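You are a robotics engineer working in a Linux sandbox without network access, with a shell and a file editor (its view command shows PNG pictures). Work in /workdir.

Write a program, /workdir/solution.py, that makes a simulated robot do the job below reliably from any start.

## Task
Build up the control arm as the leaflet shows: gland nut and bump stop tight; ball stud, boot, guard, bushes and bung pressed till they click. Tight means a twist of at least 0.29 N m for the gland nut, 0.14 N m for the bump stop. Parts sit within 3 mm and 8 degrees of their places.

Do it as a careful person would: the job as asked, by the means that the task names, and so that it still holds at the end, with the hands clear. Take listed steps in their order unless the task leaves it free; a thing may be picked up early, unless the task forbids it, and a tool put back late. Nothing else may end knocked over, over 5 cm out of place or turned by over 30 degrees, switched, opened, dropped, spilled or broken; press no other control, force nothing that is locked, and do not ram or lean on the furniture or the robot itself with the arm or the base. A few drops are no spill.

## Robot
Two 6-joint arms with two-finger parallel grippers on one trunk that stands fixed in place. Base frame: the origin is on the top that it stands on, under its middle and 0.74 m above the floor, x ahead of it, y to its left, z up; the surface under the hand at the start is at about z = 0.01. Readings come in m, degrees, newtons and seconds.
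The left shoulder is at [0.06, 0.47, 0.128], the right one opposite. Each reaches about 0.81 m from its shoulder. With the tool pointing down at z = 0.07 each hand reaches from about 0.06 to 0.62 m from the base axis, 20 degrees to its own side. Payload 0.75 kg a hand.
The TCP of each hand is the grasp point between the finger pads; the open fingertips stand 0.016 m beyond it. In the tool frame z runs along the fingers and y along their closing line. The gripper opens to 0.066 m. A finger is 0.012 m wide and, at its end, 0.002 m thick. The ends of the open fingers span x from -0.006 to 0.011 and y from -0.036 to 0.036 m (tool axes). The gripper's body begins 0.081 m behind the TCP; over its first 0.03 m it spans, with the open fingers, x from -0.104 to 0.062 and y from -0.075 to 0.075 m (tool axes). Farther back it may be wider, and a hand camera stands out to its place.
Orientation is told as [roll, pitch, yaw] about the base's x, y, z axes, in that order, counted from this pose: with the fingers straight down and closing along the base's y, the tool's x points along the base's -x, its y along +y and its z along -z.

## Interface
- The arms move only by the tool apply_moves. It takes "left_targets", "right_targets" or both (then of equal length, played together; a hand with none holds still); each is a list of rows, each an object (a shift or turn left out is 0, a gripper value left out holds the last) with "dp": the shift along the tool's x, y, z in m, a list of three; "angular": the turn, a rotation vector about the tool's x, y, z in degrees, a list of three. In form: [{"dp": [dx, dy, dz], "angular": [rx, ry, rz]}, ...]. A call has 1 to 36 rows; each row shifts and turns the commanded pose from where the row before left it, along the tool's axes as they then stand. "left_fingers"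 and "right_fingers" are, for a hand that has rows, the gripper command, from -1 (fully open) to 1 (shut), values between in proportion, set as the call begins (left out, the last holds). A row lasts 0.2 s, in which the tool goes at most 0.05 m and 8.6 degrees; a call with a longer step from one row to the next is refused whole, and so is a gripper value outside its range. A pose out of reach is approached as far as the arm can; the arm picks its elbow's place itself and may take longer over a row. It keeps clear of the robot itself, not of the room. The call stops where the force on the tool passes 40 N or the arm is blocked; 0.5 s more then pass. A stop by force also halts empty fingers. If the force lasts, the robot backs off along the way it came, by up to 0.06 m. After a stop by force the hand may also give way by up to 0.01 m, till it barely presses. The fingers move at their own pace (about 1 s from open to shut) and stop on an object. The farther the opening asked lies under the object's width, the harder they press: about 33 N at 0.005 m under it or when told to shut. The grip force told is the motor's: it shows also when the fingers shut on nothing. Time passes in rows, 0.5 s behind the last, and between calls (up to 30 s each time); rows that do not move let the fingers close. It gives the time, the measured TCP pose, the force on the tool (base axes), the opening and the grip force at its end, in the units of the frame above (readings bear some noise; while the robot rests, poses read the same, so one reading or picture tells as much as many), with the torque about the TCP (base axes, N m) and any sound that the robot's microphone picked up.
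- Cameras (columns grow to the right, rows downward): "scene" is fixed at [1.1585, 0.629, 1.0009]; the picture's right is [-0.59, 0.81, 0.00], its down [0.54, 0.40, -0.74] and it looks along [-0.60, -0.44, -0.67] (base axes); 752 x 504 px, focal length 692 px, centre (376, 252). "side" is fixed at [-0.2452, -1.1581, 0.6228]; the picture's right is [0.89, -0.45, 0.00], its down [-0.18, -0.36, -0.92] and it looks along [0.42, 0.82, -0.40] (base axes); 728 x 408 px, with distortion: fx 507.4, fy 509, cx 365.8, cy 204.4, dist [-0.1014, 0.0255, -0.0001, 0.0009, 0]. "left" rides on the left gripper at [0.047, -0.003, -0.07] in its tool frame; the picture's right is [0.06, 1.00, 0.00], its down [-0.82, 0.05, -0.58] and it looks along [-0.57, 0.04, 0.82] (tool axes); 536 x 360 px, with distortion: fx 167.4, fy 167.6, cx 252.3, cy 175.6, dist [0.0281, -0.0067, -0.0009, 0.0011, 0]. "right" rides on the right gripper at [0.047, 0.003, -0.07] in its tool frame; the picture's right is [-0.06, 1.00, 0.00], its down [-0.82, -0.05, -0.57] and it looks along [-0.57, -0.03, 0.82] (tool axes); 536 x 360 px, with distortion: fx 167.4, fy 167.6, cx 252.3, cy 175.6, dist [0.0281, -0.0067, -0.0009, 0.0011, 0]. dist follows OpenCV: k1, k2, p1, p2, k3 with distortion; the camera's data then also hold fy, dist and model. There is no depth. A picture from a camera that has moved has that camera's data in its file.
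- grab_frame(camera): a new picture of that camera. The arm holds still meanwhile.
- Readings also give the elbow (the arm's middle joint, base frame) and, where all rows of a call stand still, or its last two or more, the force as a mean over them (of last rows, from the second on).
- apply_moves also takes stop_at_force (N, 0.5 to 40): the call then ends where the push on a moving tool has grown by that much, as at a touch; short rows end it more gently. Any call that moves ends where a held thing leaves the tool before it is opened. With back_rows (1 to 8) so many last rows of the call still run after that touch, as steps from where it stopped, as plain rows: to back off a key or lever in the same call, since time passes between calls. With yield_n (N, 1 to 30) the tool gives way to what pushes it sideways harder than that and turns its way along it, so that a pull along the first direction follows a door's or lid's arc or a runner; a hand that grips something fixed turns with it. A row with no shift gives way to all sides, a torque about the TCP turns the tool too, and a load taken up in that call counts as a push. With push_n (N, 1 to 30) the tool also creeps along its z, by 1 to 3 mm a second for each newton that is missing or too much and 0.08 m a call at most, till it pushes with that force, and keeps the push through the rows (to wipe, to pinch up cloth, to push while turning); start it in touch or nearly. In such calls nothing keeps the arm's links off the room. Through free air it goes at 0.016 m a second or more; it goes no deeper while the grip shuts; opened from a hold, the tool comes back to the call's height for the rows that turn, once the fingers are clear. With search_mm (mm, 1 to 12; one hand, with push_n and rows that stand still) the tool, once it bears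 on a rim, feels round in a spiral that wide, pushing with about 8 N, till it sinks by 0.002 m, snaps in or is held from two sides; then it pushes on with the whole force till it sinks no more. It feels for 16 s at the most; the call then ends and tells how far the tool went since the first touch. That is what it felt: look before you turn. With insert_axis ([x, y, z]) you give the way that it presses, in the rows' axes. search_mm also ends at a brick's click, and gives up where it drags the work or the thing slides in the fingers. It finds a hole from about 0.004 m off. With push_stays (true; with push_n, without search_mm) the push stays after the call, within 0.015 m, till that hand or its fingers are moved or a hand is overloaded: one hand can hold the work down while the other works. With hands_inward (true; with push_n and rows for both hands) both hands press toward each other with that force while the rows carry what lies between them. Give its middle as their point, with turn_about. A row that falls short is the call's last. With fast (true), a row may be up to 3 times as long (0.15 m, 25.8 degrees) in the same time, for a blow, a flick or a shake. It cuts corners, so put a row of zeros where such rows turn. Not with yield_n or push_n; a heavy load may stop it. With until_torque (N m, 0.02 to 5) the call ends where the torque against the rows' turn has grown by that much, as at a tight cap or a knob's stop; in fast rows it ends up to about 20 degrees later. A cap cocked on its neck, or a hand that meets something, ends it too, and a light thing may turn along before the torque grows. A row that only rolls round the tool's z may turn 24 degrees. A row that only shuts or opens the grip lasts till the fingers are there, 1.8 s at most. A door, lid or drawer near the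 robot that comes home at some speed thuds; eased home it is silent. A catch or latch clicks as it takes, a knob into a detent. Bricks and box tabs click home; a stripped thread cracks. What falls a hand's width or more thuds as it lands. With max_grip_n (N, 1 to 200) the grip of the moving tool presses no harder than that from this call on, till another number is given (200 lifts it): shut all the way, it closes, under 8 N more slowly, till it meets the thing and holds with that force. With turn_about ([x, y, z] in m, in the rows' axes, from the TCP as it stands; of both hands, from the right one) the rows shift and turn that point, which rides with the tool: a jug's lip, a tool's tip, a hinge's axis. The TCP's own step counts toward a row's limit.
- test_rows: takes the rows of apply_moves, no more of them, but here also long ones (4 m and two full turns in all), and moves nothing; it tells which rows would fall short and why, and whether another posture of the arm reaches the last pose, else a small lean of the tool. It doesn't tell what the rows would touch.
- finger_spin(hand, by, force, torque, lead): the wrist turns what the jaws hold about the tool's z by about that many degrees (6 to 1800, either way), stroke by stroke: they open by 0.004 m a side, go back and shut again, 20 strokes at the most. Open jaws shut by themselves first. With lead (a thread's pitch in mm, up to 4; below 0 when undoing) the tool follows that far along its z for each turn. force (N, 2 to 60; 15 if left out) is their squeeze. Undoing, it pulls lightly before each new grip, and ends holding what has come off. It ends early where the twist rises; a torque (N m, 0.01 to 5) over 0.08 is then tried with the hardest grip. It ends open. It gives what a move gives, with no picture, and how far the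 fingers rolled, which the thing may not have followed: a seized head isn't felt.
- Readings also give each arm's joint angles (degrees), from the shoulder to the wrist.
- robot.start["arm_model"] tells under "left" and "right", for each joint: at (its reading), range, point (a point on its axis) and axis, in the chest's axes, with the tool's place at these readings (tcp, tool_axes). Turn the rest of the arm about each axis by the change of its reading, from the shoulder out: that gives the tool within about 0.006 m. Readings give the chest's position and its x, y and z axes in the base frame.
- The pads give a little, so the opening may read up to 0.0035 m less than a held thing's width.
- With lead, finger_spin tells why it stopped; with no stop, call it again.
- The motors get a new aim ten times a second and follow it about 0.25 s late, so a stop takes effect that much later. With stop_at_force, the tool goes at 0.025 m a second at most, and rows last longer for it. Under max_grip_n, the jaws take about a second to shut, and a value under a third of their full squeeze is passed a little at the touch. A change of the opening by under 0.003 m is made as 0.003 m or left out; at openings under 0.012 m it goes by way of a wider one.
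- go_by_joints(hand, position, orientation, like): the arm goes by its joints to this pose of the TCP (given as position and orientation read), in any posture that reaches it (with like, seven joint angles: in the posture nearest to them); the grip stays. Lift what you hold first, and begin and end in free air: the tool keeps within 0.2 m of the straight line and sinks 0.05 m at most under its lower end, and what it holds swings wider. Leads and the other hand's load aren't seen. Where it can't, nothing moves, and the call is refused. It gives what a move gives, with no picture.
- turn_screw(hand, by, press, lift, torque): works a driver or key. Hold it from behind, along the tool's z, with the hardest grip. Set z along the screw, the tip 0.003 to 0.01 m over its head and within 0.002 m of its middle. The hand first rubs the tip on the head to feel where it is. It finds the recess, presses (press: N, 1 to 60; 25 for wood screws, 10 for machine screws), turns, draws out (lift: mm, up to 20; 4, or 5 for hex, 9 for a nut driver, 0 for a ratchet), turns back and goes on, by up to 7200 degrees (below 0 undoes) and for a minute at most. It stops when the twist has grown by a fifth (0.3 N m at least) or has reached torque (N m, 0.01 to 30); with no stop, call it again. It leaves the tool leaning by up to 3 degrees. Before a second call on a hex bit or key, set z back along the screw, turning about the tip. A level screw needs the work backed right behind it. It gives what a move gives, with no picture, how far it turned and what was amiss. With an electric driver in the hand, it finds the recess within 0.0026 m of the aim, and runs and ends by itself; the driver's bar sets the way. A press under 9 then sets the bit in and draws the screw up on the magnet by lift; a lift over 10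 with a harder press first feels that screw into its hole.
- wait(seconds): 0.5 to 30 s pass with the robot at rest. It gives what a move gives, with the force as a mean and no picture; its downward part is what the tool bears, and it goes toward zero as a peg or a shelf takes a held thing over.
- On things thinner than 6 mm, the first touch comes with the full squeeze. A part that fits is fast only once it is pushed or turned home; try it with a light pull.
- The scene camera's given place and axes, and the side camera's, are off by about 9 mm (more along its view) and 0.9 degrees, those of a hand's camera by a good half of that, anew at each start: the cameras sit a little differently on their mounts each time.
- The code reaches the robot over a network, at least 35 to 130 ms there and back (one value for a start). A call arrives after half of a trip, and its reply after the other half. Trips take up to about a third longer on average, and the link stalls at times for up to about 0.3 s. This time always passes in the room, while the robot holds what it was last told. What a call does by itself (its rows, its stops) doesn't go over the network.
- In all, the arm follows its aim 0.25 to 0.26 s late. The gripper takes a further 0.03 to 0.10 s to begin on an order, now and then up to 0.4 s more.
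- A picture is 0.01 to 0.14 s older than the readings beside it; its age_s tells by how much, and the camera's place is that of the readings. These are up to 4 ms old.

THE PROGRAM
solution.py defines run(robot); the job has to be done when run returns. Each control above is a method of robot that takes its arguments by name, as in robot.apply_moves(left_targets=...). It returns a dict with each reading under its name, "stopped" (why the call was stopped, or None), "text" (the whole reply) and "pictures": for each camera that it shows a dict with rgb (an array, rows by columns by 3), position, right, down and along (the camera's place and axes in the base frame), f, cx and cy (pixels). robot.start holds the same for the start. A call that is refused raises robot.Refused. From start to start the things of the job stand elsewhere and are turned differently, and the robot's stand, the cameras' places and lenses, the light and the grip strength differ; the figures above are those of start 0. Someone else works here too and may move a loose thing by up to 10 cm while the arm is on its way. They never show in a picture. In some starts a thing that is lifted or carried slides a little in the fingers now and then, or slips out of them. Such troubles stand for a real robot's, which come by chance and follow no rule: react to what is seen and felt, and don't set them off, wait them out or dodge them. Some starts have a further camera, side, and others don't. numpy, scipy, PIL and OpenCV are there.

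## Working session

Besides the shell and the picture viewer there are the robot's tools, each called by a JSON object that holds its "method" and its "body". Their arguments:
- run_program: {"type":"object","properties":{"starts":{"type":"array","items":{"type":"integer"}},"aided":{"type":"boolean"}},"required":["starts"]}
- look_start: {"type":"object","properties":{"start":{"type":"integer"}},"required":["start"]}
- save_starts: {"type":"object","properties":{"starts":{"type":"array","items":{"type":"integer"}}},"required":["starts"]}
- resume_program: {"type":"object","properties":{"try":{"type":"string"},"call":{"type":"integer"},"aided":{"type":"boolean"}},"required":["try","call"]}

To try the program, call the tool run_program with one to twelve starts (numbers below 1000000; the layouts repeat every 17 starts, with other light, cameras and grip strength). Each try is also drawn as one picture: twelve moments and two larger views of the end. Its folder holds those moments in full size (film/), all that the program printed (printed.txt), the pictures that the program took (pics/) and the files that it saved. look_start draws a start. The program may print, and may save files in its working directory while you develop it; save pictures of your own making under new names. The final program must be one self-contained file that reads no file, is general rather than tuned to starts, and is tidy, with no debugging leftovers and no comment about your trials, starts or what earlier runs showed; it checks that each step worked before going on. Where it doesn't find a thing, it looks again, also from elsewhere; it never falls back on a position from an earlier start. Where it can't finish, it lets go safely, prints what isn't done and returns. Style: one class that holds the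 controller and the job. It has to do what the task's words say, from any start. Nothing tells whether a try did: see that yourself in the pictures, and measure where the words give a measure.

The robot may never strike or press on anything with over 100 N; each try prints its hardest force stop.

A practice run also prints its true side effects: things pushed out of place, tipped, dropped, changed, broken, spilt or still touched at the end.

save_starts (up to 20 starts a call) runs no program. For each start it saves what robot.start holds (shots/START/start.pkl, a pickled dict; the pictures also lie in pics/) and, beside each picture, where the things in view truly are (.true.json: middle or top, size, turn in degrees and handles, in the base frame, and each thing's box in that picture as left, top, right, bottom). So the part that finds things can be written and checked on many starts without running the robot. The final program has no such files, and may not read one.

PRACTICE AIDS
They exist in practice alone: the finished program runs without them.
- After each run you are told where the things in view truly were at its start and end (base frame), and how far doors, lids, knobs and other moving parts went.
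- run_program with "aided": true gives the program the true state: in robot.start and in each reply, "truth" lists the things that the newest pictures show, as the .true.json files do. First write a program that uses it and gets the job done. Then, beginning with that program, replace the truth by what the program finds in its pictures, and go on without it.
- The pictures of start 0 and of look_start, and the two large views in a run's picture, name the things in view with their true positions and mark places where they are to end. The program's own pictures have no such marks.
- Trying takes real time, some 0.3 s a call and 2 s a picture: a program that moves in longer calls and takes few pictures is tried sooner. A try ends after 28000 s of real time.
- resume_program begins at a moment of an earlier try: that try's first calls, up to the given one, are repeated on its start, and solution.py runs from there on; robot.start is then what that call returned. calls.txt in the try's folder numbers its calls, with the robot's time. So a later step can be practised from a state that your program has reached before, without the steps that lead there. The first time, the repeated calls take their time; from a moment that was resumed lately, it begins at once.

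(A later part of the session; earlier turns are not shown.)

{"method": "run_program", "body": {"starts": [5,6,7], "aided": true}}

```text
start 5: the program ran to its end; ended at 2342 s after 1148 calls; force stops 0; side effects: none; picture: runs/026_start5/film.png
truly, at the start (base frame, m): ball cup middle [0.094, 0.07, 0.009], turned 2.0 degrees; bearing ring middle [0.536, 0.432, 0.005], turned -60.0 degrees; bush sleeve middle [0.464, -0.189, 0.024], turned -145.0 degrees; bush sleeve middle [0.403, -0.332, 0.024], turned 101.0 degrees; ball stud middle [0.238, 0.317, 0.047], turned -36.0 degrees; gland nut middle [0.255, 0.395, 0.009], turned -20.0 degrees; joint boot middle [0.461, 0.349, 0.012], turned 39.0 degrees; stud guard middle [0.294, 0.602, 0.033], turned -129.0 degrees; small arm bush middle [0.16, -0.258, 0.022], turned -37.0 degrees; large arm bush middle [0.365, -0.224, 0.022], turned 125.0 degrees; bump stop middle [0.242, -0.365, 0.02], turned 66.0 degrees; drain bung middle [0.143, -0.134, 0.01], turned 149.0 degrees; leaflet middle [0.606, 0.04, 0.133], turned -88.0 degrees
truly, at the end (base frame, m): ball cup middle [0.148, 0.099, 0.009], turned -10.0 degrees; bearing ring middle [0.492, 0.459, 0.005], turned -57.0 degrees; bush sleeve middle [0.448, -0.22, 0.024], turned -122.0 degrees; bush sleeve middle [0.399, -0.268, 0.024], turned 73.0 degrees; ball stud middle [0.379, 0.501, 0.047], turned 19.0 degrees; gland nut middle [0.31, 0.4, 0.009], turned -5.0 degrees; joint boot middle [0.45, 0.358, 0.012], turned 35.0 degrees; stud guard middle [0.344, 0.487, 0.019], turned -158.0 degrees; small arm bush middle [0.307, -0.261, 0.022], turned -15.0 degrees; large arm bush middle [0.341, -0.49, 0.022], turned 108.0 degrees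; bump stop middle [0.087, 0.211, 0.02], turned 27.0 degrees; drain bung middle [0.243, -0.051, 0.068], turned 150.0 degrees; gearbox cover middle [0.4, -0.97, 0.016], turned -90.0 degrees; shaft bearing middle [0.28, -1.02, 0.006], turned -90.0 degrees

start 6: the program ran to its end; ended at 2555 s after 1240 calls; force stops 0; side effects: none; picture: runs/026_start6/film.png
truly, at the start (base frame, m): ball cup middle [0.284, 0.389, 0.009], turned -54.0 degrees; bearing ring middle [0.106, 0.239, 0.005], turned 148.0 degrees; bush sleeve middle [0.12, -0.335, 0.024], turned -77.0 degrees; bush sleeve middle [0.424, -0.419, 0.024], turned -36.0 degrees; ball stud middle [0.424, -0.033, 0.047], turned -84.0 degrees; gland nut middle [0.364, 0.307, 0.009], turned -66.0 degrees; joint boot middle [0.089, 0.034, 0.012], turned -149.0 degrees; stud guard middle [0.443, 0.125, 0.033], turned -141.0 degrees; small arm bush middle [0.436, -0.312, 0.022], turned 92.0 degrees; large arm bush middle [0.442, -0.14, 0.022], turned -140.0 degrees; bump stop middle [0.352, -0.419, 0.02], turned 140.0 degrees; drain bung middle [0.205, -0.416, 0.01], turned 139.0 degrees; leaflet middle [0.623, -0.041, 0.133], turned -92.0 degrees
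truly, at the end (base frame, m): ball cup middle [0.31, 0.389, 0.009], turned -50.0 degrees; bearing ring middle [0.161, 0.229, 0.005], turned 150.0 degrees; bush sleeve middle [0.099, -0.208, 0.024], turned -64.0 degrees; bush sleeve middle [0.31, -0.548, 0.024], turned -179.0 degrees; ball stud middle [0.1, 0.119, 0.047], turned -43.0 degrees; gland nut middle [0.361, 0.309, 0.009], turned -67.0 degrees; joint boot middle [0.219, 0.169, 0.012], turned -90.0 degrees; stud guard middle [0.432, 0.44, 0.033], turned -15.0 degrees; small arm bush middle [0.458, -0.319, 0.022], turned 78.0 degrees; large arm bush middle [0.452, -0.189, 0.022], turned -157.0 degrees; bump stop middle [0.339, -0.42, 0.02], turned 142.0 degrees; drain bung middle [0.41, -0.469, 0.01], turned 76.0 degrees; parts bin middle [0.615, -0.63, 0.063], turned -88.0 degrees

start 7: the program ran to its end; ended at 3262 s after 1495 calls; force stops 0; side effects: none; picture: runs/026_start7/film.png
truly, at the start (base frame, m): ball cup middle [0.351, 0.234, 0.009], turned -49.0 degrees; bearing ring middle [0.48, 0.266, 0.005], turned 152.0 degrees; bush sleeve middle [0.392, -0.509, 0.024], turned 43.0 degrees; bush sleeve middle [0.527, -0.212, 0.024], turned -37.0 degrees; ball stud middle [0.555, 0.22, 0.047], turned -49.0 degrees; gland nut middle [0.485, 0.463, 0.009], turned 168.0 degrees; joint boot middle [0.535, 0.047, 0.012], turned 55.0 degrees; stud guard middle [0.244, 0.439, 0.033], turned -40.0 degrees; small arm bush middle [0.357, -0.312, 0.022], turned -36.0 degrees; large arm bush middle [0.496, -0.37, 0.022], turned -120.0 degrees; bump stop middle [0.407, -0.415, 0.02], turned -49.0 degrees; drain bung middle [0.257, -0.243, 0.01], turned 90.0 degrees; leaflet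 middle [0.715, -0.02, 0.133], turned -87.0 degrees
truly, at the end (base frame, m): bearing ring middle [0.466, 0.291, 0.005], turned -125.0 degrees; bush sleeve middle [0.392, -0.509, 0.024], turned 43.0 degrees; bush sleeve middle [0.489, -0.268, 0.024], turned -60.0 degrees; ball stud middle [0.324, 0.539, 0.047], turned 60.0 degrees; gland nut middle [0.441, 0.469, 0.009], turned 172.0 degrees; joint boot middle [0.24, 0.27, 0.012], turned -132.0 degrees; stud guard middle [0.311, 0.399, 0.033], turned -37.0 degrees; small arm bush middle [0.35, -0.29, 0.022], turned -40.0 degrees; large arm bush middle [0.129, -0.218, 0.022], turned -75.0 degrees; bump stop middle [0.14, 0.131, 0.02], turned -147.0 degrees; drain bung middle [0.312, -0.54, 0.01], turned -92.0 degrees; parts bin middle [0.715, -0.53, 0.063], turned -88.0 degrees
```

```bash
cd /workdir/dev; python3 dr.py 26
```

```text
== 026_start5
ball cup OK 1 54 drop@66r6 <slip> T0 lf0/0 
ball stud OK 1 104 drop@117r0 <slip> none T96 lm96/56 T96 lf58/21 
bearing ring OK 1 207 drop@218r2 <slip> none T0 lf0/0 
gland nut OK 1 275 drop@287r0 <slip> T0 lf0/0 
joint boot OK 1 325 drop@339r0 <slip> T0 lf0/0 
stud guard FAIL 3 379 drop@394r2 <slip> none T103 lm103/343 <no hand gets at it> T103 lm103/344 <no hand gets at it> T103 lm103/344 <no hand gets at it> [([0.344,0.487,0.019],104)]
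large arm bush OK 1 449 drop@462r3 <slip> none T82 rm62/27 T0 rf0/0 
small arm bush OK 1 552 drop@564r3 <slip> none T82 rm82/51 T82 rm62/25 T0 rf0/0 
bush sleeve OK 1 685 drop@698r6 <slip> none T0 rf0/0 
bush sleeve OK 1 756 drop@769r7 <slip> none T0 rf0/0 
bump stop OK 1 826 drop@866r0 <slip> T96 lm55/51 T0 lf0/0 
drain bung FAIL 1 940 drop@953r7 <slip> none <the drain bung wasn't found> [([0.243,-0.051,0.068],0)]
   ! [1148 2342s] cpu 745 MB 484
== 026_start6
ball cup OK 1 54 drop@66r2 <slip> T0 lf0/0 
ball stud OK 2 104 drop@117r3 <slip> none none none none none T96 rm96/70 <it is no longer there> T96 rm96/69 T96 rm76/29 T0 lf10/2 
bearing ring OK 1 338 drop@350r5 <slip> none T0 lf0/1 
gland nut OK 1 405 drop@417r1 <slip> T0 lf0/0 
joint boot OK 1 455 drop@473r4 <slip> none T180 rm180/85 T180 rm139/55 T90 rm49/36 T0 lf0/1 
stud guard OK 1 631 drop@646r6 <slip> none T103 lm83/127 T103 lm56/28 T0 lf0/0 
large arm bush OK 1 773 drop@786r5 <slip> none T0 rf0/0 
small arm bush OK 1 842 drop@854r2 <slip> none T0 rf0/0 
bush sleeve OK 1 909 drop@922r6 <slip> none none T90 rm58/31 T0 rf0/0 
bush sleeve OK 1 1022 drop@1035r0 <slip> T0 rf10/1 
bump stop OK 1 1073 drop@1087r0 <slip> T0 rf0/0 
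drain bung OK 1 1125 drop@1137r1 <slip> T180 rm139/59 T90 rm52/31 T0 rf0/0 
   ! [1240 2555s] cpu 630 MB 371
== 026_start7
ball cup OK 1 54 drop@66r2 <slip> none T0 lf0/0 
ball stud OK 1 122 drop@136r2 <slip> none T96 lf58/24 
bearing ring OK 1 191 drop@203r1 <slip> T0 lf0/0 
gland nut OK 1 242 drop@254r6 <slip> none T180 lm148/60 T90 lm46/29 T0 lf0/0 
joint boot OK 1 376 drop@416r5 <slip> T0 lf0/1 
stud guard OK 1 457 drop@472r1 <slip> none T0 lf0/0 
large arm bush OK 1 532 drop@545r1 <slip> none T82 rm50/42 T0 rf0/0 
small arm bush OK 1 634 drop@646r3 <slip> none T0 rf0/0 
bush sleeve FAIL 3 702 drop@716r1 <slip> none GHOST@749bsleeve(0.473,-0.175,tilt90,z19)0.55 rm43/143 <the fingers didn't get round i> none none none none none none none none none none none <the left arm stopped: out of r> none none none none none none none none none GHOST@1138bsleeve(0.589,-0.664,tilt101,z15)0.60 rm63/31 <the fingers didn't shut on it> [([0.392,-0.509,0.024],0),([0.524,-0.215,0.024],0)]
bush sleeve OK 1 1149 drop@1163r1 <slip> T0 rf0/0 
bump stop OK 1 1204 drop@1244r4 <slip> none T96 lm96/56 T96 lm55/27 T0 lf0/0 
drain bung OK 1 1364 drop@1377r1 <slip> none T180 rm139/58 T90 rm52/29 T0 rf0/0 
   ! [1495 3262s] cpu 888 MB 462
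```

```bash
cd /workdir/dev; cat ../runs/026_*/out.txt | grep INSPECT | grep -v None | sed -E 's/.*\] ([a-z]+)\([^)]*\)([0-9.]+) \[.*\] /\1 /' | awk '{print $1,$2,$3}' | sort | awk '{if($1!=p){printf "\n%s:",$1;p=$1} split($2,a,"[/:]"); split($3,b,"[/:]"); printf " t%s %s/%s",a[1],a[3],a[4]}'; echo; W=200 ./lg 26 6 120 260 "INSPECT|close|plan|PRINT"; W=200 ./lg 26 5 394 425 "INSPECT|scan|plan|PRINT"
```

```text
bcup: t0 0.87/126 t0 0.92/145 t0 0.93/139
bring: t0 0.99/125 t0 1.00/128 t0 1.00/128
bsleeve: t0 0.86/173 t0 0.87/178 t0 0.90/197 t0 0.90/198 t0 0.91/189 t101 0.60/1 t90 0.55/-22 t90 0.80/124
bstop: t0 0.83/93 t0 0.85/99 t0 0.87/108 t96 0.88/109 t96 0.87/100 t96 0.88/99
bstud: t0 0.86/118 t96 0.85/158 t96 0.62/29 t96 0.66/35 t96 0.80/145 t96 0.87/147 t96 0.79/120
dbung: t0 0.94/88 t0 0.96/93 t180 0.80/63 t180 0.80/70 t90 0.87/90 t90 0.90/98
gnut: t0 0.86/83 t0 0.87/80 t0 0.89/93 t180 0.76/59 t90 0.79/65
jboot: t0 0.92/75 t0 0.93/79 t0 0.95/84 t180 0.83/85 t180 0.86/98 t90 0.90/85
lbush: t0 0.92/115 t0 0.97/131 t0 0.99/138 t82 0.88/106 t82 0.66/122
sbush: t0 0.93/125 t0 0.94/127 t0 0.94/128 t82 0.85/109 t82 0.83/103
sguard: t0 0.86/109 t0 0.87/113 t103 0.77/65 t103 0.73/47 t103 0.75/56 t103 0.75/56 t103 0.75/61
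[122 226s] PRINT it slipped out of the fingers
[134 251s] INSPECT [341. 7.] None [([0.471, -0.038, 0.01], 96)]
[147 320s] INSPECT [472. -38.] None [([0.471, -0.038, 0.01], 96)] 96/-6:0.52/22 96/-6:0.51/22 96/180:0.48/-31 96/172:0.46/-38 96/105:0.28/-39
[155 344s] INSPECT [311. -222.] None [([0.471, -0.038, 0.01], 96)] 96/118:0.00/0 96/-82:0.28/-72 96/-61:0.17/-72 96/-3:0.28/-88 96/106:0.14/-95
[164 376s] INSPECT [205. -167.] None [([0.471, -0.038, 0.01], 96)] 96/48:0.00/0 96/168:0.00/0 96/-106:0.36/-58 96/-124:0.27/-71 96/-60:0.25/-77
[173 401s] INSPECT [408. -112.] None [([0.471, -0.038, 0.01], 96)] 96/98:0.23/-112 96/-99:0.21/-158 96/-33:0.17/-187
[234 564s] INSPECT [471. -39.] bstud(0.471,-0.042,tilt96,z15)0.62 [([0.471, -0.038, 0.01], 96)] 96/-6:0.62/29 96/-6:0.62/27 96/179:0.46/-36 96/167:0.45/-38 0/0:0.04/-46
[234 564s] plan bstud(0.471,-0.042,tilt96,z15)0.62 right move cost 70.0 lean 96 q [42. 48. 55. 11. 66. -134.]
[237 575s] close bstud(0.471,-0.038,tilt96,z15)0.27 lift 0.3 [([0.471, -0.038, 0.01], 96)]
[237 575s] PRINT it is no longer there
[243 590s] INSPECT [471. -42.] bstud(0.471,-0.041,tilt96,z15)0.66 [([0.471, -0.038, 0.01], 96)] 96/-8:0.66/35 96/-7:0.66/35 96/164:0.51/-22 96/178:0.42/-31 0/0:0.09/-44
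[243 590s] plan bstud(0.471,-0.041,tilt96,z15)0.66 right move cost 69.8 lean 96 q [42. 48. 56. 10. 65. -132.]
[246 600s] close bstud(0.472,-0.039,tilt96,z15)0.40 lift 0.4 [([0.471, -0.038, 0.01], 96)]
[399 754s] PRINT it slipped out of the fingers
[409 775s] scan + -
[409 775s] INSPECT [307. 576.] None [([0.344, 0.487, 0.019], 104)]
[418 798s] scan + -
```

```bash
cd /workdir; ls; wc -l src/*; ls dev; ls runs | tail -20
```

```text
dev
pics
runs
shots
solution.py
src
start0
tmp
  169 src/10_geometry.py
  312 src/20_vision.py
   91 src/30_things.py
   73 src/35_parts.py
  170 src/40_finding.py
  105 src/45_planning.py
  764 src/50_core.py
    4 src/90_run.py
 1688 total
ba1.py
ba2.py
base.py
build.py
data.py
dr.py
ds.py
e1.py
e2.py
e3.py
e4.py
ed.py
finger.py
fixfit.py
geo.py
harness.py
kf1.py
kf2.py
kin.py
layouts.py
lg
lib.py
old_weight.py
rv.py
show.py
st
sub.py
t_bin.py
t_cal.py
t_col.py
t_cov.py
t_dbg.py
t_find.py
t_fric.py
t_grip.py
t_held.py
t_inhand.py
t_kin.py
t_kin2.py
t_kin3.py
t_model.py
t_mount.py
t_nest.py
t_obs.py
t_parts.py
t_plan.py
t_prof.py
t_ref.py
t_rob.py
t_stiff.py
t_stud.py
t_surv.py
t_z.py
util.py
vw.py
w.py
x0.py
x1.py
x10.py
x2.py
x3.py
x4.py
x5.py
x6.py
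x7.py
x8.py
x9.py
020_start19
020_start20
020_start21
020_start22
020_start23
020_start24
020_start26
020_start27
020_start28
021_start22
022_start22
023_start22
024_start22
025_start1
025_start2
025_start3
025_start4
026_start5
026_start6
026_start7
```

```bash
cd /workdir; cat src/50_core.py
```

```text
# ---------------------------------------------------------------- the job

STILL = {"dp": [0, 0, 0]}
TOUCH, HARDEST = 6, 34
# Where the left hand looks from (x, y, z, yaw, pitch); the right hand mirrors it.
GAUGE_STATIONS = [(0.36, 0.22, 0.16, -100, -25), (0.4, 0.12, 0.15, -45, 0), (0.3, 0.05, 0.2, 0, 0),
                  (0.22, 0, 0.14, 20, -15), (0.22, 0.1, 0.15, -20, -25)]
TABLE_STATIONS = [(0.16, 0.18, 0.24, 0, 20), (0.16, 0.18, 0.24, 45, 20), (0.28, 0.34, 0.24, 90, 0),
                  (0.46, 0.26, 0.24, 90, 20), (0.46, 0.42, 0.24, 45, 0), (0.52, 0.5, 0.24, 45, 0),
                  (0.58, 0.5, 0.24, 0, -20), (0.28, 0.58, 0.24, -90, 0)]
REAR_STATIONS = [(0.12, 0.17, 0.24, -150, 0), (0, 0.2, 0.24, -180, 0), (0.26, 0.62, 0.24, 150, 0)]
SEARCH_SHIFTS = [(0, 0, 0, 0, 0), (-0.02, 0.03, 0.01, -35, 0), (0, 0.04, 0.02, 25, 0)]
PARKED = (0.32, 0.5, 0.22, -10, 0)
TABLE = grid(np.arange(-0.16, 0.76, 0.004), np.arange(-0.68, 0.68, 0.004), [0])


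def station_pose(arm, station):
    x, y, z, yaw, pitch = station
    return tool_pose((x, arm.side * y, z), arm.side * yaw, pitch)


def row_of(step):
    return {"dp": step[:3, 3].tolist(), "angular": (turn_vector(step[:3, :3]) / DEG).tolist()}


def whitener(covariance):
    return np.linalg.inv(np.linalg.cholesky(covariance))


class Job:
    """The controller and the job. A mishap that calls for a new attempt raises RuntimeError."""

    def __init__(self, robot):
        self.robot, self.readings = robot, robot.start
        self.clicked = False
        self.arms = [SimpleNamespace(
            hand=hand, side=side, errors=np.zeros(len(ARM_DOUBT)), sightings=[], held=None, parked=False,
            shoulder=np.add(robot.start["chest position"], robot.start["arm_model"][hand]["point"][1]))
            for hand, side in zip(HANDS, (1, -1))]
        for arm in self.arms:
            arm.stated_mount = inverse(self.read(arm)) @ make_view(robot.start["pictures"][arm.hand]).read
            arm.mount = arm.stated_mount
        self.fixed = MAST + [post(*arm.shoulder[:2] / MM, radius, 0, top) for arm in self.arms
                             for radius, top in ((100, 20), (70, 200))]
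        self.fixture = self.leaflet = self.lost = None
        self.things, self.todo, self.fitted, self.balked = [], list(STEPS), [], []

    @property
    def step(self):
        return self.todo[0]

    # ------------------------------------------------------------ moving

    def act(self, control, **arguments):
        try:
            self.readings = getattr(self.robot, control)(**arguments)
        except self.robot.Refused as refusal:
            raise RuntimeError(f"the robot refused a move ({refusal})") from refusal
        heard = str(self.readings.get("heard"))
        if "snap" in heard or "pop" in heard:
            self.clicked = heard.rfind("snap") > heard.rfind("pop")
        return self.readings

    def read(self, arm):
        angles = Rotation.from_euler("xyz", self.readings[arm.hand + "_orientation"], degrees=True)
        return pose(self.readings[arm.hand + "_position"], angles.as_matrix() @ TOOL_DOWN)

    def tool(self, arm):
        return true_pose(arm.shoulder, arm.errors, self.read(arm))

    def opening(self, arm):
        return self.readings[arm.hand + "_gripper_width"]

    def load(self, arm):
        """The force and the torque on the tool."""
        return np.r_[self.readings[arm.hand + "_ft_force"], self.readings[arm.hand + "_ft_torque"]]

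    def play(self, arm, rows, opening=None, **options):
        """Runs rows, and checks that they ran to their end and that nothing was lost."""
        if opening is not None:
            options[arm.hand + "_fingers"] = float(np.clip(1 - 2 * opening / WIDEST, -1, 1))
        arm.parked = False
        for first in range(0, len(rows), 36):
            reply = self.act("apply_moves", **{arm.hand + "_targets": rows[first:first + 36]}, **options)
            if arm.held is not None and self.opening(arm) < 0.5 * self.step.width:
                arm.held, self.lost = None, self.tool(arm)[:3, 3]
                raise RuntimeError("it slipped out of the fingers")
            short = max(map(float, re.findall(r"short by ([\d.]+) m", reply["text"])), default=0)
            if short > 0.006 or reply["stopped"] and not {"push_n", "stop_at_force", "until_torque"} & set(options):
                self.balked.append(self.tool(arm))
                raise RuntimeError(f"the {arm.hand} arm stopped: {reply['stopped'] or 'out of reach'}")

    def move(self, arm, *stations, pace=0.04, **options):
        """Takes the tool through true poses, in straight lines, by at most pace in a row."""
        way = [self.read(arm)]
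        for station in stations:
            end = read_pose(arm.shoulder, arm.errors, within(arm, station))
            twist = twist_of(inverse(way[-1]) @ end)
            way += between(way[-1], end, 1 + int(max(np.linalg.norm(twist[:3]) / pace,
                                                     np.linalg.norm(twist[3:]) / (8.3 * DEG))))
        self.play(arm, [row_of(inverse(a) @ b) for a, b in zip(way, way[1:])], **options)

    def lift(self, arm, distance, **options):
        tool = self.tool(arm)
        self.move(arm, *between(tool, raised(tool, distance), 1 + int(distance / 0.018)), **options)

    def sink(self, arm, goal):
        """Comes down on a pose in steps, each of which takes up what the joints'
        friction has left over from the one before. Tells whether the way was free."""
        for stride in [0.008, 0.014] + [0.02] * 12:
            height = (self.tool(arm) - goal)[2, 3]
            if height < MM or self.load(arm)[2] > TOUCH:
                break
            self.move(arm, raised(goal, max(0.4 * height - 2 * MM, height - stride, 0)), pace=0.005, stop_at_force=19)
            if self.readings["stopped"]:
                break
        return (self.tool(arm) - goal)[2, 3] < 2 * MM

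    def press(self, arm, force, rows=6, **options):
        """Creeps straight down, however the tool leans, till it pushes lightly."""
        self.play(arm, [STILL] * rows, push_n=force, insert_axis=(-self.tool(arm)[2, :3]).tolist(), **options)

    def exert(self, arm, force, anchor=None, **options):
        """Has a tool that bears on something push with this force, straight down, and draws it
        back over a read pose. Each soft joint is sent as far beyond its place as its share asks."""
        read = self.read(arm)
        anchor = read if anchor is None else raised(anchor, (read - anchor)[2, 3])
        slopes = jacobian(arm.shoulder, arm_joints(arm.shoulder, read))
        twist = slopes @ (slopes.T @ (self.load(arm) - force * np.eye(6)[2]) / STIFFNESS)
        step = twist_of(inverse(read) @ anchor) + adjoint(pose(rotation=read[:3, :3].T)) @ twist
        self.play(arm, [row_of(nudge(step / 2))] * 2, **options)

    def relax(self, arm):
        """Takes back a push that the soft joints keep up."""
        for _ in range(3):
            if self.load(arm)[2] > 3 or np.hypot(*self.load(arm)[:2]) > 6:
                self.exert(arm, 0)

    def gaps(self, points, ignored=None):
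        """How far points are from all that is known to stand on the table."""
        solids = self.fixed + [thing.post for thing in self.things + self.fitted if thing is not ignored]
        gaps = [gap_to(solid, points) for solid in solids]
        if self.fixture is not None:
            local = carry(inverse(self.fixture), points)
            gaps += [gap_to(solid, local) for solid in FIXTURE]
        if self.leaflet is not None:
            gaps.append(gap_to_leaflet(carry(inverse(self.leaflet), points)))
        return np.min(gaps, 0)

    def crowding(self, tools, points, ignored=None):
        return crowding(self.gaps(np.array([carry(tool, points) for tool in tools]), ignored).min(1))

    def travel(self, arm, goal, **options):
        """Goes up, round and down to a pose, on the lowest way that keeps clear."""
        start, points = self.tool(arm), hand_points(self.opening(arm))
        if arm.held is not None:
            points = np.r_[points, carry(arm.held, circles(self.step.kind.profile))]
        floor = 0.025 + max([0.05] + [step.kind.height for step in self.todo[arm.held is not None:]])
        ways = []
        for height, reach in ((0, REACH), (0.12, REACH), (0.165, REACH), (0.165, 0.45), (0.29, 0.5)):
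            up, over = (within(arm, raised(end, max(max(height, floor) - carry(end, points)[:, 2].min(), 0)), reach)
                        for end in (start, goal))
            swing = swing_between(arm, up, over)
            cost = self.crowding(between(start, up, 3) + swing + between(over, within(arm, goal), 3), points).sum()
            ways.append((cost + 0.2 * len(ways), [up, *swing, goal]))
        self.move(arm, *min(ways, key=lambda way: way[0])[1], **options)

    def park(self, arm):
        if not arm.parked:
            self.travel(arm, station_pose(arm, PARKED))
            arm.parked = True

    def make_room(self, arm):
        self.park(self.arms[arm is self.arms[0]])

    # ------------------------------------------------------------ seeing

    def look(self, arm):
        view = make_view(self.robot.grab_frame(camera=arm.hand)["pictures"][arm.hand])
        view.arm, view.opening, view.held = arm, self.opening(arm), arm.held
        view.tool_read = view.read @ inverse(arm.stated_mount)
        return self.locate(view)

    def locate(self, view):
        """Works out where a hand's picture was truly taken, and how high the fixed things in it are."""
        arm = view.arm
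        view.camera = true_pose(arm.shoulder, arm.errors, view.tool_read) @ arm.mount
        view.masked = cover(view, [carry(inverse(arm.mount), body) for shape in (FINGER, KNUCKLE)
                                   for body in both_fingers(shape, view.opening)], 4)
        view.masked[:3] = view.masked[-3:] = view.masked[:, :3] = view.masked[:, -3:] = True
        if self.leaflet is not None:
            bodies = [corners_of(solid) for solid in self.fixed + [thing.post for thing in self.fitted]]
            bodies += [carry(self.fixture, corners_of(solid)) for solid in FIXTURE] + [carry(self.leaflet, LEAFLET)]
            for body in sorted(bodies, key=lambda body: body[:, 2].max()):
                view.relief[cover(view, [carry(inverse(view.camera), body)], 2)] = body[:, 2].max()
        return view

    def fit_mount(self, arm, views):
        """Finds how the camera sits on the hand, from where the open fingers show."""
        steady = SimpleNamespace(**vars(views[0]))
        steady.image = np.percentile([view.rgb for view in views], 70, axis=0).astype(np.float32) @ OPPONENT.T
        steady.masked = np.zeros_like(steady.masked)
        for shift in sorted(grid((0, -6, 6), (0, -6, 6), (0, -12, 12)) * MM, key=np.linalg.norm):
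            fingers = fit_outline(steady, inverse(arm.stated_mount @ pose(shift)), partial(finger_outline, WIDEST),
                                  spread([4, 4, 7], 0.35, arm.stated_mount), 25)
            if fingers.support > 0.88:
                arm.mount = inverse(fingers.pose)
                return True
        return False

    def search_fixture(self, view):
        places = grid(np.arange(0.2, 0.5, 0.012), np.arange(-0.25, 0.25, 0.012), np.arange(-24, 25, 4) * DEG)
        edges = solids_outline(FIXTURE, view.camera[:3, 3] - places.mean(0))
        matches, shares = rate_places(view, slope_maps(view, 4), edges[edges[:, 6] > 0.6][::3], level_poses(places))
        fits = [self.fit_fixture(view, on_table(*places[k]), 15, 4, 14)
                for k in best_places(places, matches / (shares + 0.15), [0.03, 0.03, 6 * DEG], 6)]
        return max(fits, key=lambda fit: fit.count * fit.support)

    def fit_fixture(self, view, guess, shift, angle, reach):
        guess = inverse(view.camera) @ guess
        doubt = spread(shift, angle, inverse(guess)) + spread([shift, shift, 0], [0, 0, angle / 2])
        return fit_outline(view, guess, partial(solids_outline, FIXTURE), doubt, reach)

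    def gauge(self, view, fit):
        """Keeps a picture's sighting of the fixture, and fits the arms' errors to all so far."""
        fit = self.fit_fixture(view, view.camera @ fit.pose, 20, 5, 4)
        if fit.support < 0.6 or fit.count < 130:
            return False
        to_tool = adjoint(view.arm.mount @ fit.pose)
        doubt = to_tool @ np.linalg.inv(fit.knowledge / 4 + np.eye(6)) @ to_tool.T + spread(0.5, 0.15)
        view.arm.sightings.append((view.tool_read, view.arm.mount @ fit.pose, whitener(doubt)))

        def residuals(values):
            rows = []
            for arm, errors in zip(self.arms, values[3:].reshape(2, -1)):
                rows += [weights @ twist_of(inverse(true_pose(arm.shoulder, errors, read))
                                            @ on_table(*values[:3]) @ inverse(seen))
                         for read, seen, weights in arm.sightings]
                # The errors all but cancel in the place of a tool held straight ahead.
                ahead = tool_pose(arm.shoulder + 0.45 * X_AXIS)
                rows += [errors / ARM_DOUBT, (true_pose(arm.shoulder, errors, ahead) - ahead)[:3, 3] / (1.5 * MM)]
            return np.concatenate(rows)

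        seen = view.camera @ fit.pose
        values = robust_fit(residuals, np.r_[seen[:2, 3], np.arctan2(seen[1, 0], seen[0, 0]),
                                             self.arms[0].errors, self.arms[1].errors])
        self.fixture = on_table(*values[:3])
        self.arms[0].errors, self.arms[1].errors = values[3:].reshape(2, -1)
        return True

    def visit(self, arm, tools):
        """Takes a picture at each of the tool's poses."""
        views = []
        for tool in tools:
            self.travel(arm, tool, opening=WIDEST)
            views.append(self.look(arm))
        return views

    def tour(self, arm, stations):
        self.make_room(arm)
        return self.visit(arm, [station_pose(arm, station) for station in stations])

    def survey(self):
        """Measures the arms' errors, and finds the fixture, the leaflet and the parts."""
        views = []
        for arm in self.arms[::-1]:
            for shift in SEARCH_SHIFTS:
                own = self.tour(arm, np.add(GAUGE_STATIONS + TABLE_STATIONS, shift))
                if self.fit_mount(arm, own) and self.gauge(own[2], self.search_fixture(self.locate(own[2]))):
                    break
            else:
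                raise RuntimeError("the control arm wasn't found")
            for view in (own[k] for k in (3, 4, 1, 0)):
                self.gauge(view, self.fit_fixture(self.locate(view), self.fixture, 5, 1.5, 12))
            views += own
        views = [self.locate(view) for view in views]
        place = find_furniture([view for view in views if view.camera[0, 3] > 0.42], BIN_EDGES, 1.5)
        self.fixed.append(slab(carry(place, BIN.corners * 1.1)[:, :2] / MM, 0, BIN.top / MM, ()))
        self.leaflet = find_furniture([view for view in views if abs(view.camera[1, 3]) < 0.33], LEAFLET_EDGES, 0.63)
< truncated lines 280-457 >
...step.name, thing.pose)
        if seen.score < 0.4 and (self.lost is None or thing.score < 0.65):
            self.doubt(thing, "it is no longer there")
        place = raised(seen.pose, seen.lift) if seen.score >= 0.4 else thing.pose
        self.play(arm, [STILL], step.span)
        if not self.sink(arm, place @ plan.grasp):
            self.balked.append(self.tool(arm))
            self.doubt(thing, "the fingers didn't get round it")
        self.forget(thing)
        if not self.take(arm, place):
            self.doubt(thing, "the fingers didn't shut on it")

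    def shut(self, arm, **options):
        """Shuts the fingers, and tells whether they stop at the part's width."""
        for _ in range(4):
            before = self.opening(arm)
            self.play(arm, [STILL], 0, **options)
            if before - self.opening(arm) < 2 * MM:
                break
        return abs(self.opening(arm) - self.step.width) < 0.006

    def take(self, arm, place):
        """Shuts the fingers on the part at this place and lifts it; tells whether they met it."""
        self.lift(arm, MM, opening=0, max_grip_n=12 if self.step.kind.soft else 200)
        if not self.shut(arm):
            return False
        arm.held = inverse(self.tool(arm)) @ place
        arm.held[1, 3] = 0
        self.lift(arm, 0.04)
        self.look_past(arm)
        return True

    def let_go(self, arm, opening, clearance):
        """Opens the fingers and raises their tips to a height."""
        self.relax(arm)
        arm.held = None
        self.play(arm, [STILL], opening, max_grip_n=200)
        self.lift(arm, max(clearance - carry(self.tool(arm), FINGERTIP)[2], 0) + 0.008)

    def free_place(self, arm):
        """A free place to put the held part on, from which a hand can take it on, and the tool's pose for that."""
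        step, grasp = self.step, inverse(arm.held)
        tilt = landing(step, grasp)[1]
        taker = min(self.arms, key=lambda other: self.seat_turn(other, grasp_of(step.grip, 0))[0] + 5 * (other is not arm))
        spots = grid(np.arange(0.08, 0.5, 0.01), np.arange(-0.55, 0.55, 0.01), [0])
        room = self.gaps(spots) - step.kind.radius
        merits = np.minimum(room, 0.05 if grasp[2, 2] < -0.85 else 0.09) / 0.01 - 3 * apart(spots, self.tool(arm)[:3, 3])
        for other in (arm, taker if tilt < step.lean + 45 else arm):
            merits -= (np.maximum(np.abs(apart(spots, other.shoulder) - 0.38) - 0.12, 0) / 0.03) ** 2
        options = [(np.inf, None, None)]
        for k, attitude in product(best_places(spots, (merits + 20) * (room > 0.008), 0.04, 8),
                                   attitudes(step.kind, tilt, 30)):
            thing = thing_at(step.name, pose(spots[k]) @ attitude, 0.5)
            cost, turned = self.best_turn(arm, thing.pose, grasp, 0.03, hand_points(step.span))
            if cost - merits[k] < min(option[0] for option in options) and self.gaps(spots[k]) > thing.post.radius + 0.005:
                options.append((cost + self.plan(thing).cost - merits[k], thing, thing.pose @ turned))
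        cost, thing, tool = min(options, key=lambda option: option[0])
        if cost > 300:
            raise LookupError(f"there is no room to put the {step.name} down")
        return thing, tool

    def put_down(self, arm):
        for _ in range(3):
            thing, tool = self.free_place(arm)
            self.travel(arm, raised(tool, 0.07))
            self.scan([self.look_past(arm)], self.floor(thing.middle, 0.09))
            if self.gaps(thing.middle * [1, 1, 0]) > thing.post.radius + 0.003:
                break
        self.sink(arm, self.aim(arm, raised(thing.pose, 3 * MM)))
        if carry(self.tool(arm), FINGERTIP)[2] > carry(tool, FINGERTIP)[2] + 0.012:
            self.balked.append(self.tool(arm))
            raise RuntimeError("something is where it was to be put down")
        self.press(arm, 3)
        if self.lost is None and thing.pose[2, 2] > 0.99:
            self.things.append(thing)
        else:
            self.lost = thing.middle
        self.let_go(arm, self.step.span, thing.post.top + 0.015)

    def aim(self, arm, place):
        """The tool pose that has the held part's axis at a place, with the least turn."""
        part = self.tool(arm) @ arm.held
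        return pose(place[:3, 3], turn(np.cross(part[:3, 2], place[:3, 2])) @ part[:3, :3]) @ inverse(arm.held)

    # ------------------------------------------------------------ fitting

    def hover(self, arm):
        """Brings the hand over the seat, and gives the seat's pose as it is seen from there."""
        step, seat = self.step, self.fixture @ pose(self.step.seat)
        cost, grasp = self.seat_turn(arm, grasp_of(0, 0) if arm.held is None else inverse(arm.held))
        if cost > 250:
            raise RuntimeError("the hand can't bring it to its seat")
        self.make_room(arm)
        self.travel(arm, raised(seat @ grasp, step.top + 0.04))
        self.move(arm, raised(seat @ grasp, step.top + 0.014), pace=0.006)
        view = self.look(arm) if arm.held is None else self.look_past(arm)
        fit = self.fit_fixture(view, self.fixture, 1.5, 0.4, 5)
        return view.camera @ fit.pose @ pose(step.seat) if fit.support > 0.5 and fit.count > 40 else seat

    def engage(self, arm, seat):
        """Lowers the part till it rests in its seat, feeling round where it catches."""
        step = self.step
        rest = max(step.rest, step.ledge - carry(inverse(arm.held), FINGER[:4])[:, 2].min())

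        def foot():
            return (inverse(seat) @ self.tool(arm) @ arm.held)[2, 3]

        for gate in sorted({step.top, step.rim, rest}, reverse=True):
            through = max(gate - 0.006, rest + 0.002)
            if foot() > gate + 0.003:
                self.sink(arm, self.aim(arm, raised(seat, gate + 2 * MM)))
            for _ in range(4):
                before = foot()
                self.press(arm, 4)
                if not through < foot() < before - MM:
                    break
            if foot() > through:
                self.press(arm, 7, search_mm=3)
                seat[:2, 3] = (self.tool(arm) @ arm.held)[:2, 3]
            if foot() > through + (0.004 if step.torque else 0.0015):
                raise RuntimeError("it caught on the way into its seat")
            if foot() < rest + 0.002:
                break

    def press_home(self, arm, most):
        """Pushes harder and harder till the part clicks."""
        anchor = self.read(arm)
        for _ in range(7):
            if not self.clicked and self.load(arm)[2] < most - 2:
                self.exert(arm, min(self.load(arm)[2] + 8, most), anchor, max_grip_n=200)

    def wrist(self, arm):
        return arm_joints(arm.shoulder, self.read(arm))[5] / DEG

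    def roll(self, arm, angle, **options):
        """Turns the wrist by an angle, as far as it can go; tells how far that was (degrees)."""
        before = self.wrist(arm)
        angle = np.clip(before + angle, -165, 165) - before
        count = 1 + int(abs(angle) / 24)
        self.play(arm, [{"angular": [0, 0, float(angle / count)]}] * count, **options)
        return self.wrist(arm) - before

    def tighten(self, arm):
        """Turns on little by little with the hardest grip; tells whether the twist was reached."""
        self.play(arm, [STILL] * 2, 0, max_grip_n=200)
        twists = [0]
        while len(twists) < 12 and min(twists[-2:]) < self.step.torque:
            self.roll(arm, 2.5)
            twists.append(self.load(arm)[5])
        return min(twists[-2:]) >= self.step.torque

    def on_axis(self, arm, place, point):
        """The tool pose that has a point of the tool at a place, as straight as the arm's reach allows."""
        rotation = self.tool(arm)[:3, :3]
        tools = [pose(place[:3, 3], turn(share * np.cross(place[:3, 2], rotation[:, 2])) @ rotation) @ pose(-point)
                 for share in (1, 0.7, 0.4, 0)]
        return next((tool for tool in tools if np.allclose(within(arm, tool), tool)), tools[-1])

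    def screw(self, arm, seat):
        """Turns the part down its thread, stroke by stroke; tells whether it came tight."""
        step, foot, stops = self.step, self.step.rest, 0
        for _ in range(12):
            if arm.held is None:
                self.relax(arm)
                self.play(arm, [STILL], step.width + 0.016)
                self.roll(arm, -150 - self.wrist(arm))
                centred = self.on_axis(arm, raised(seat, max(foot, step.home) + 6 * MM), FINGERTIP * Z_AXIS)
                self.sink(arm, raised(centred, 6 * MM))
                for _ in range(2):
                    self.move(arm, centred, pace=0.003)
            arm.held = None
            if not self.shut(arm, max_grip_n=20):
                return False
            foot -= self.roll(arm, 130 - self.wrist(arm), until_torque=0.1) / 360 * PITCH
            if self.readings["stopped"]:
                stops += 1
                # A part that binds high on its thread is first turned back, to let it right itself.
                if foot > step.home + 0.002 and stops < 3:
                    foot -= self.roll(arm, -120) / 360 * PITCH
                elif self.tighten(arm):
                    return True
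        return False

    def probe(self, arm, seat):
        """Presses on the part with the fingertips; tells whether it is as low as it should be."""
        opening, height = self.step.probe
        goal = self.on_axis(arm, raised(seat, height), FINGERTIP)
        self.move(arm, raised(goal, max(self.step.rim - height, 0) + 0.014), opening=opening, pace=0.01)
        self.play(arm, [STILL], opening)
        self.sink(arm, raised(goal, 2 * MM))
        self.sink(arm, raised(goal, -5 * MM))
        felt = -0.0028 < (self.tool(arm) - goal)[2, 3] < 0.0028 + bool(self.step.push) * (self.step.rest - self.step.home)
        if felt and self.step.push:
            self.press_home(arm, HARDEST)
        self.let_go(arm, opening + 0.004, max(self.step.top, height) + 0.01)
        return felt

    def install(self, arm):
        """Sets the held part into its seat."""
        step, self.clicked = self.step, False
        seat = self.hover(arm)
        self.engage(arm, seat.copy())
        if step.push:
            self.press_home(arm, step.push)
        if step.probe is None and not self.clicked:
            raise RuntimeError("it didn't click")
        return seat

    def finish(self, arm, seat):
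        """Makes fast a part that is in its seat, and lets go of it; tells whether it is home."""
        step = self.step
        for _ in range(2):
            tight = not step.torque or self.screw(arm, seat)
            self.let_go(arm, step.span, max(step.rim, step.home + step.kind.height) + 0.01)
            if (step.push and self.clicked or self.probe(arm, seat)) and tight and (self.clicked or not step.push):
                self.lift(arm, max(step.top + 0.02 - carry(self.tool(arm), FINGERTIP)[2], 0.005))
                self.fitted.append(thing_at(step.name, raised(self.fixture @ pose(step.seat), step.home), 1))
                return True
        return False

    def take_back(self, arm, seat):
        """Takes a part that won't go home out of its seat."""
        step = self.step
        tips = max(step.ledge + MM, step.rest + step.grip)
        self.play(arm, [STILL], step.span)
        self.sink(arm, self.on_axis(arm, raised(seat, tips), FINGERTIP))
        self.take(arm, raised(seat, tips - step.grip))

    def holds_well(self, arm):
        step, grasp = self.step, inverse(arm.held)
        return (-grasp[2, 2] > np.cos((step.lean + 6) * DEG) and self.seat_turn(arm, grasp)[0] < 250
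                and abs(carry(grasp, FINGER[:4])[:, 2].min() + MM - step.grip) < 0.003 + 0.1 * step.grip)

    def fetch(self, afresh):
        """Gives an arm that holds the part so that it can be fitted; afresh asks for a new grip."""
        arm, fitting = next((arm for arm in self.arms if arm.held is not None), None), not afresh
        for _ in range(7):
            if arm:
                if fitting and self.holds_well(arm):
                    return arm
                self.put_down(arm)
            thing, plan = self.approach()
            arm, fitting = plan.arm, plan.fitting
            self.pick(thing, plan)
        raise RuntimeError("no hand got a good hold on it")

    def back_off(self):
        """Takes the hands out of touch after a mishap."""
        for arm in self.arms:
            if arm.held is not None:
                self.relax(arm)
                self.lift(arm, max(self.step.top + 0.03 - (self.tool(arm) @ arm.held)[2, 3], 0.01))
                self.look_past(arm, 0.17)
            elif not arm.parked:
                self.let_go(arm, self.opening(arm) + 0.01, 0.16)

    def do_step(self):
        """Fits the next part; after a mishap it goes on from wherever the part then is."""
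        step, stage = self.step, "fetch"
        self.balked, self.lost = [], None
        for attempt in range(12):
            try:
                if attempt:
                    self.back_off()
                if stage == "finish":
                    seat = self.hover(arm)
                else:
                    stage = "fetch"
                    arm = self.fetch(afresh=attempt % 3 == 2)
                    stage = "install"
                    seat = self.install(arm)
                    stage = "finish"
                if self.finish(arm, seat):
                    return
                self.take_back(arm, seat)
                stage, self.lost = "fetch", seat[:3, 3]
                raise RuntimeError("it didn't go home")
            except RuntimeError as mishap:
                print(f"{step.name}: {mishap}; trying again")
                if (stage == "install" and arm.held is None and step.probe is not None
                        and apart(self.lost, carry(self.fixture, step.seat)) < 0.02):
                    stage = "finish"
        raise LookupError(f"the {step.name} couldn't be fitted")

    def withdraw(self):
        """Puts down what a hand still holds, and takes both hands clear."""
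        for _ in range(3):
            try:
                self.back_off()
                for arm in self.arms:
                    if arm.held is not None:
                        self.put_down(arm)
                    self.park(arm)
                return
            except (LookupError, RuntimeError) as mishap:
                print(f"The hands aren't clear yet, since {mishap}.")

    def build(self):
        try:
            if self.fixture is None:
                self.survey()
            while self.todo:
                self.do_step()
                self.todo.pop(0)
            print("The control arm is built up.")
        except (LookupError, RuntimeError) as failure:
            print(f"Stopped, since {failure}. Not done: {', '.join(step.name for step in self.todo)}.")
        self.withdraw()
```

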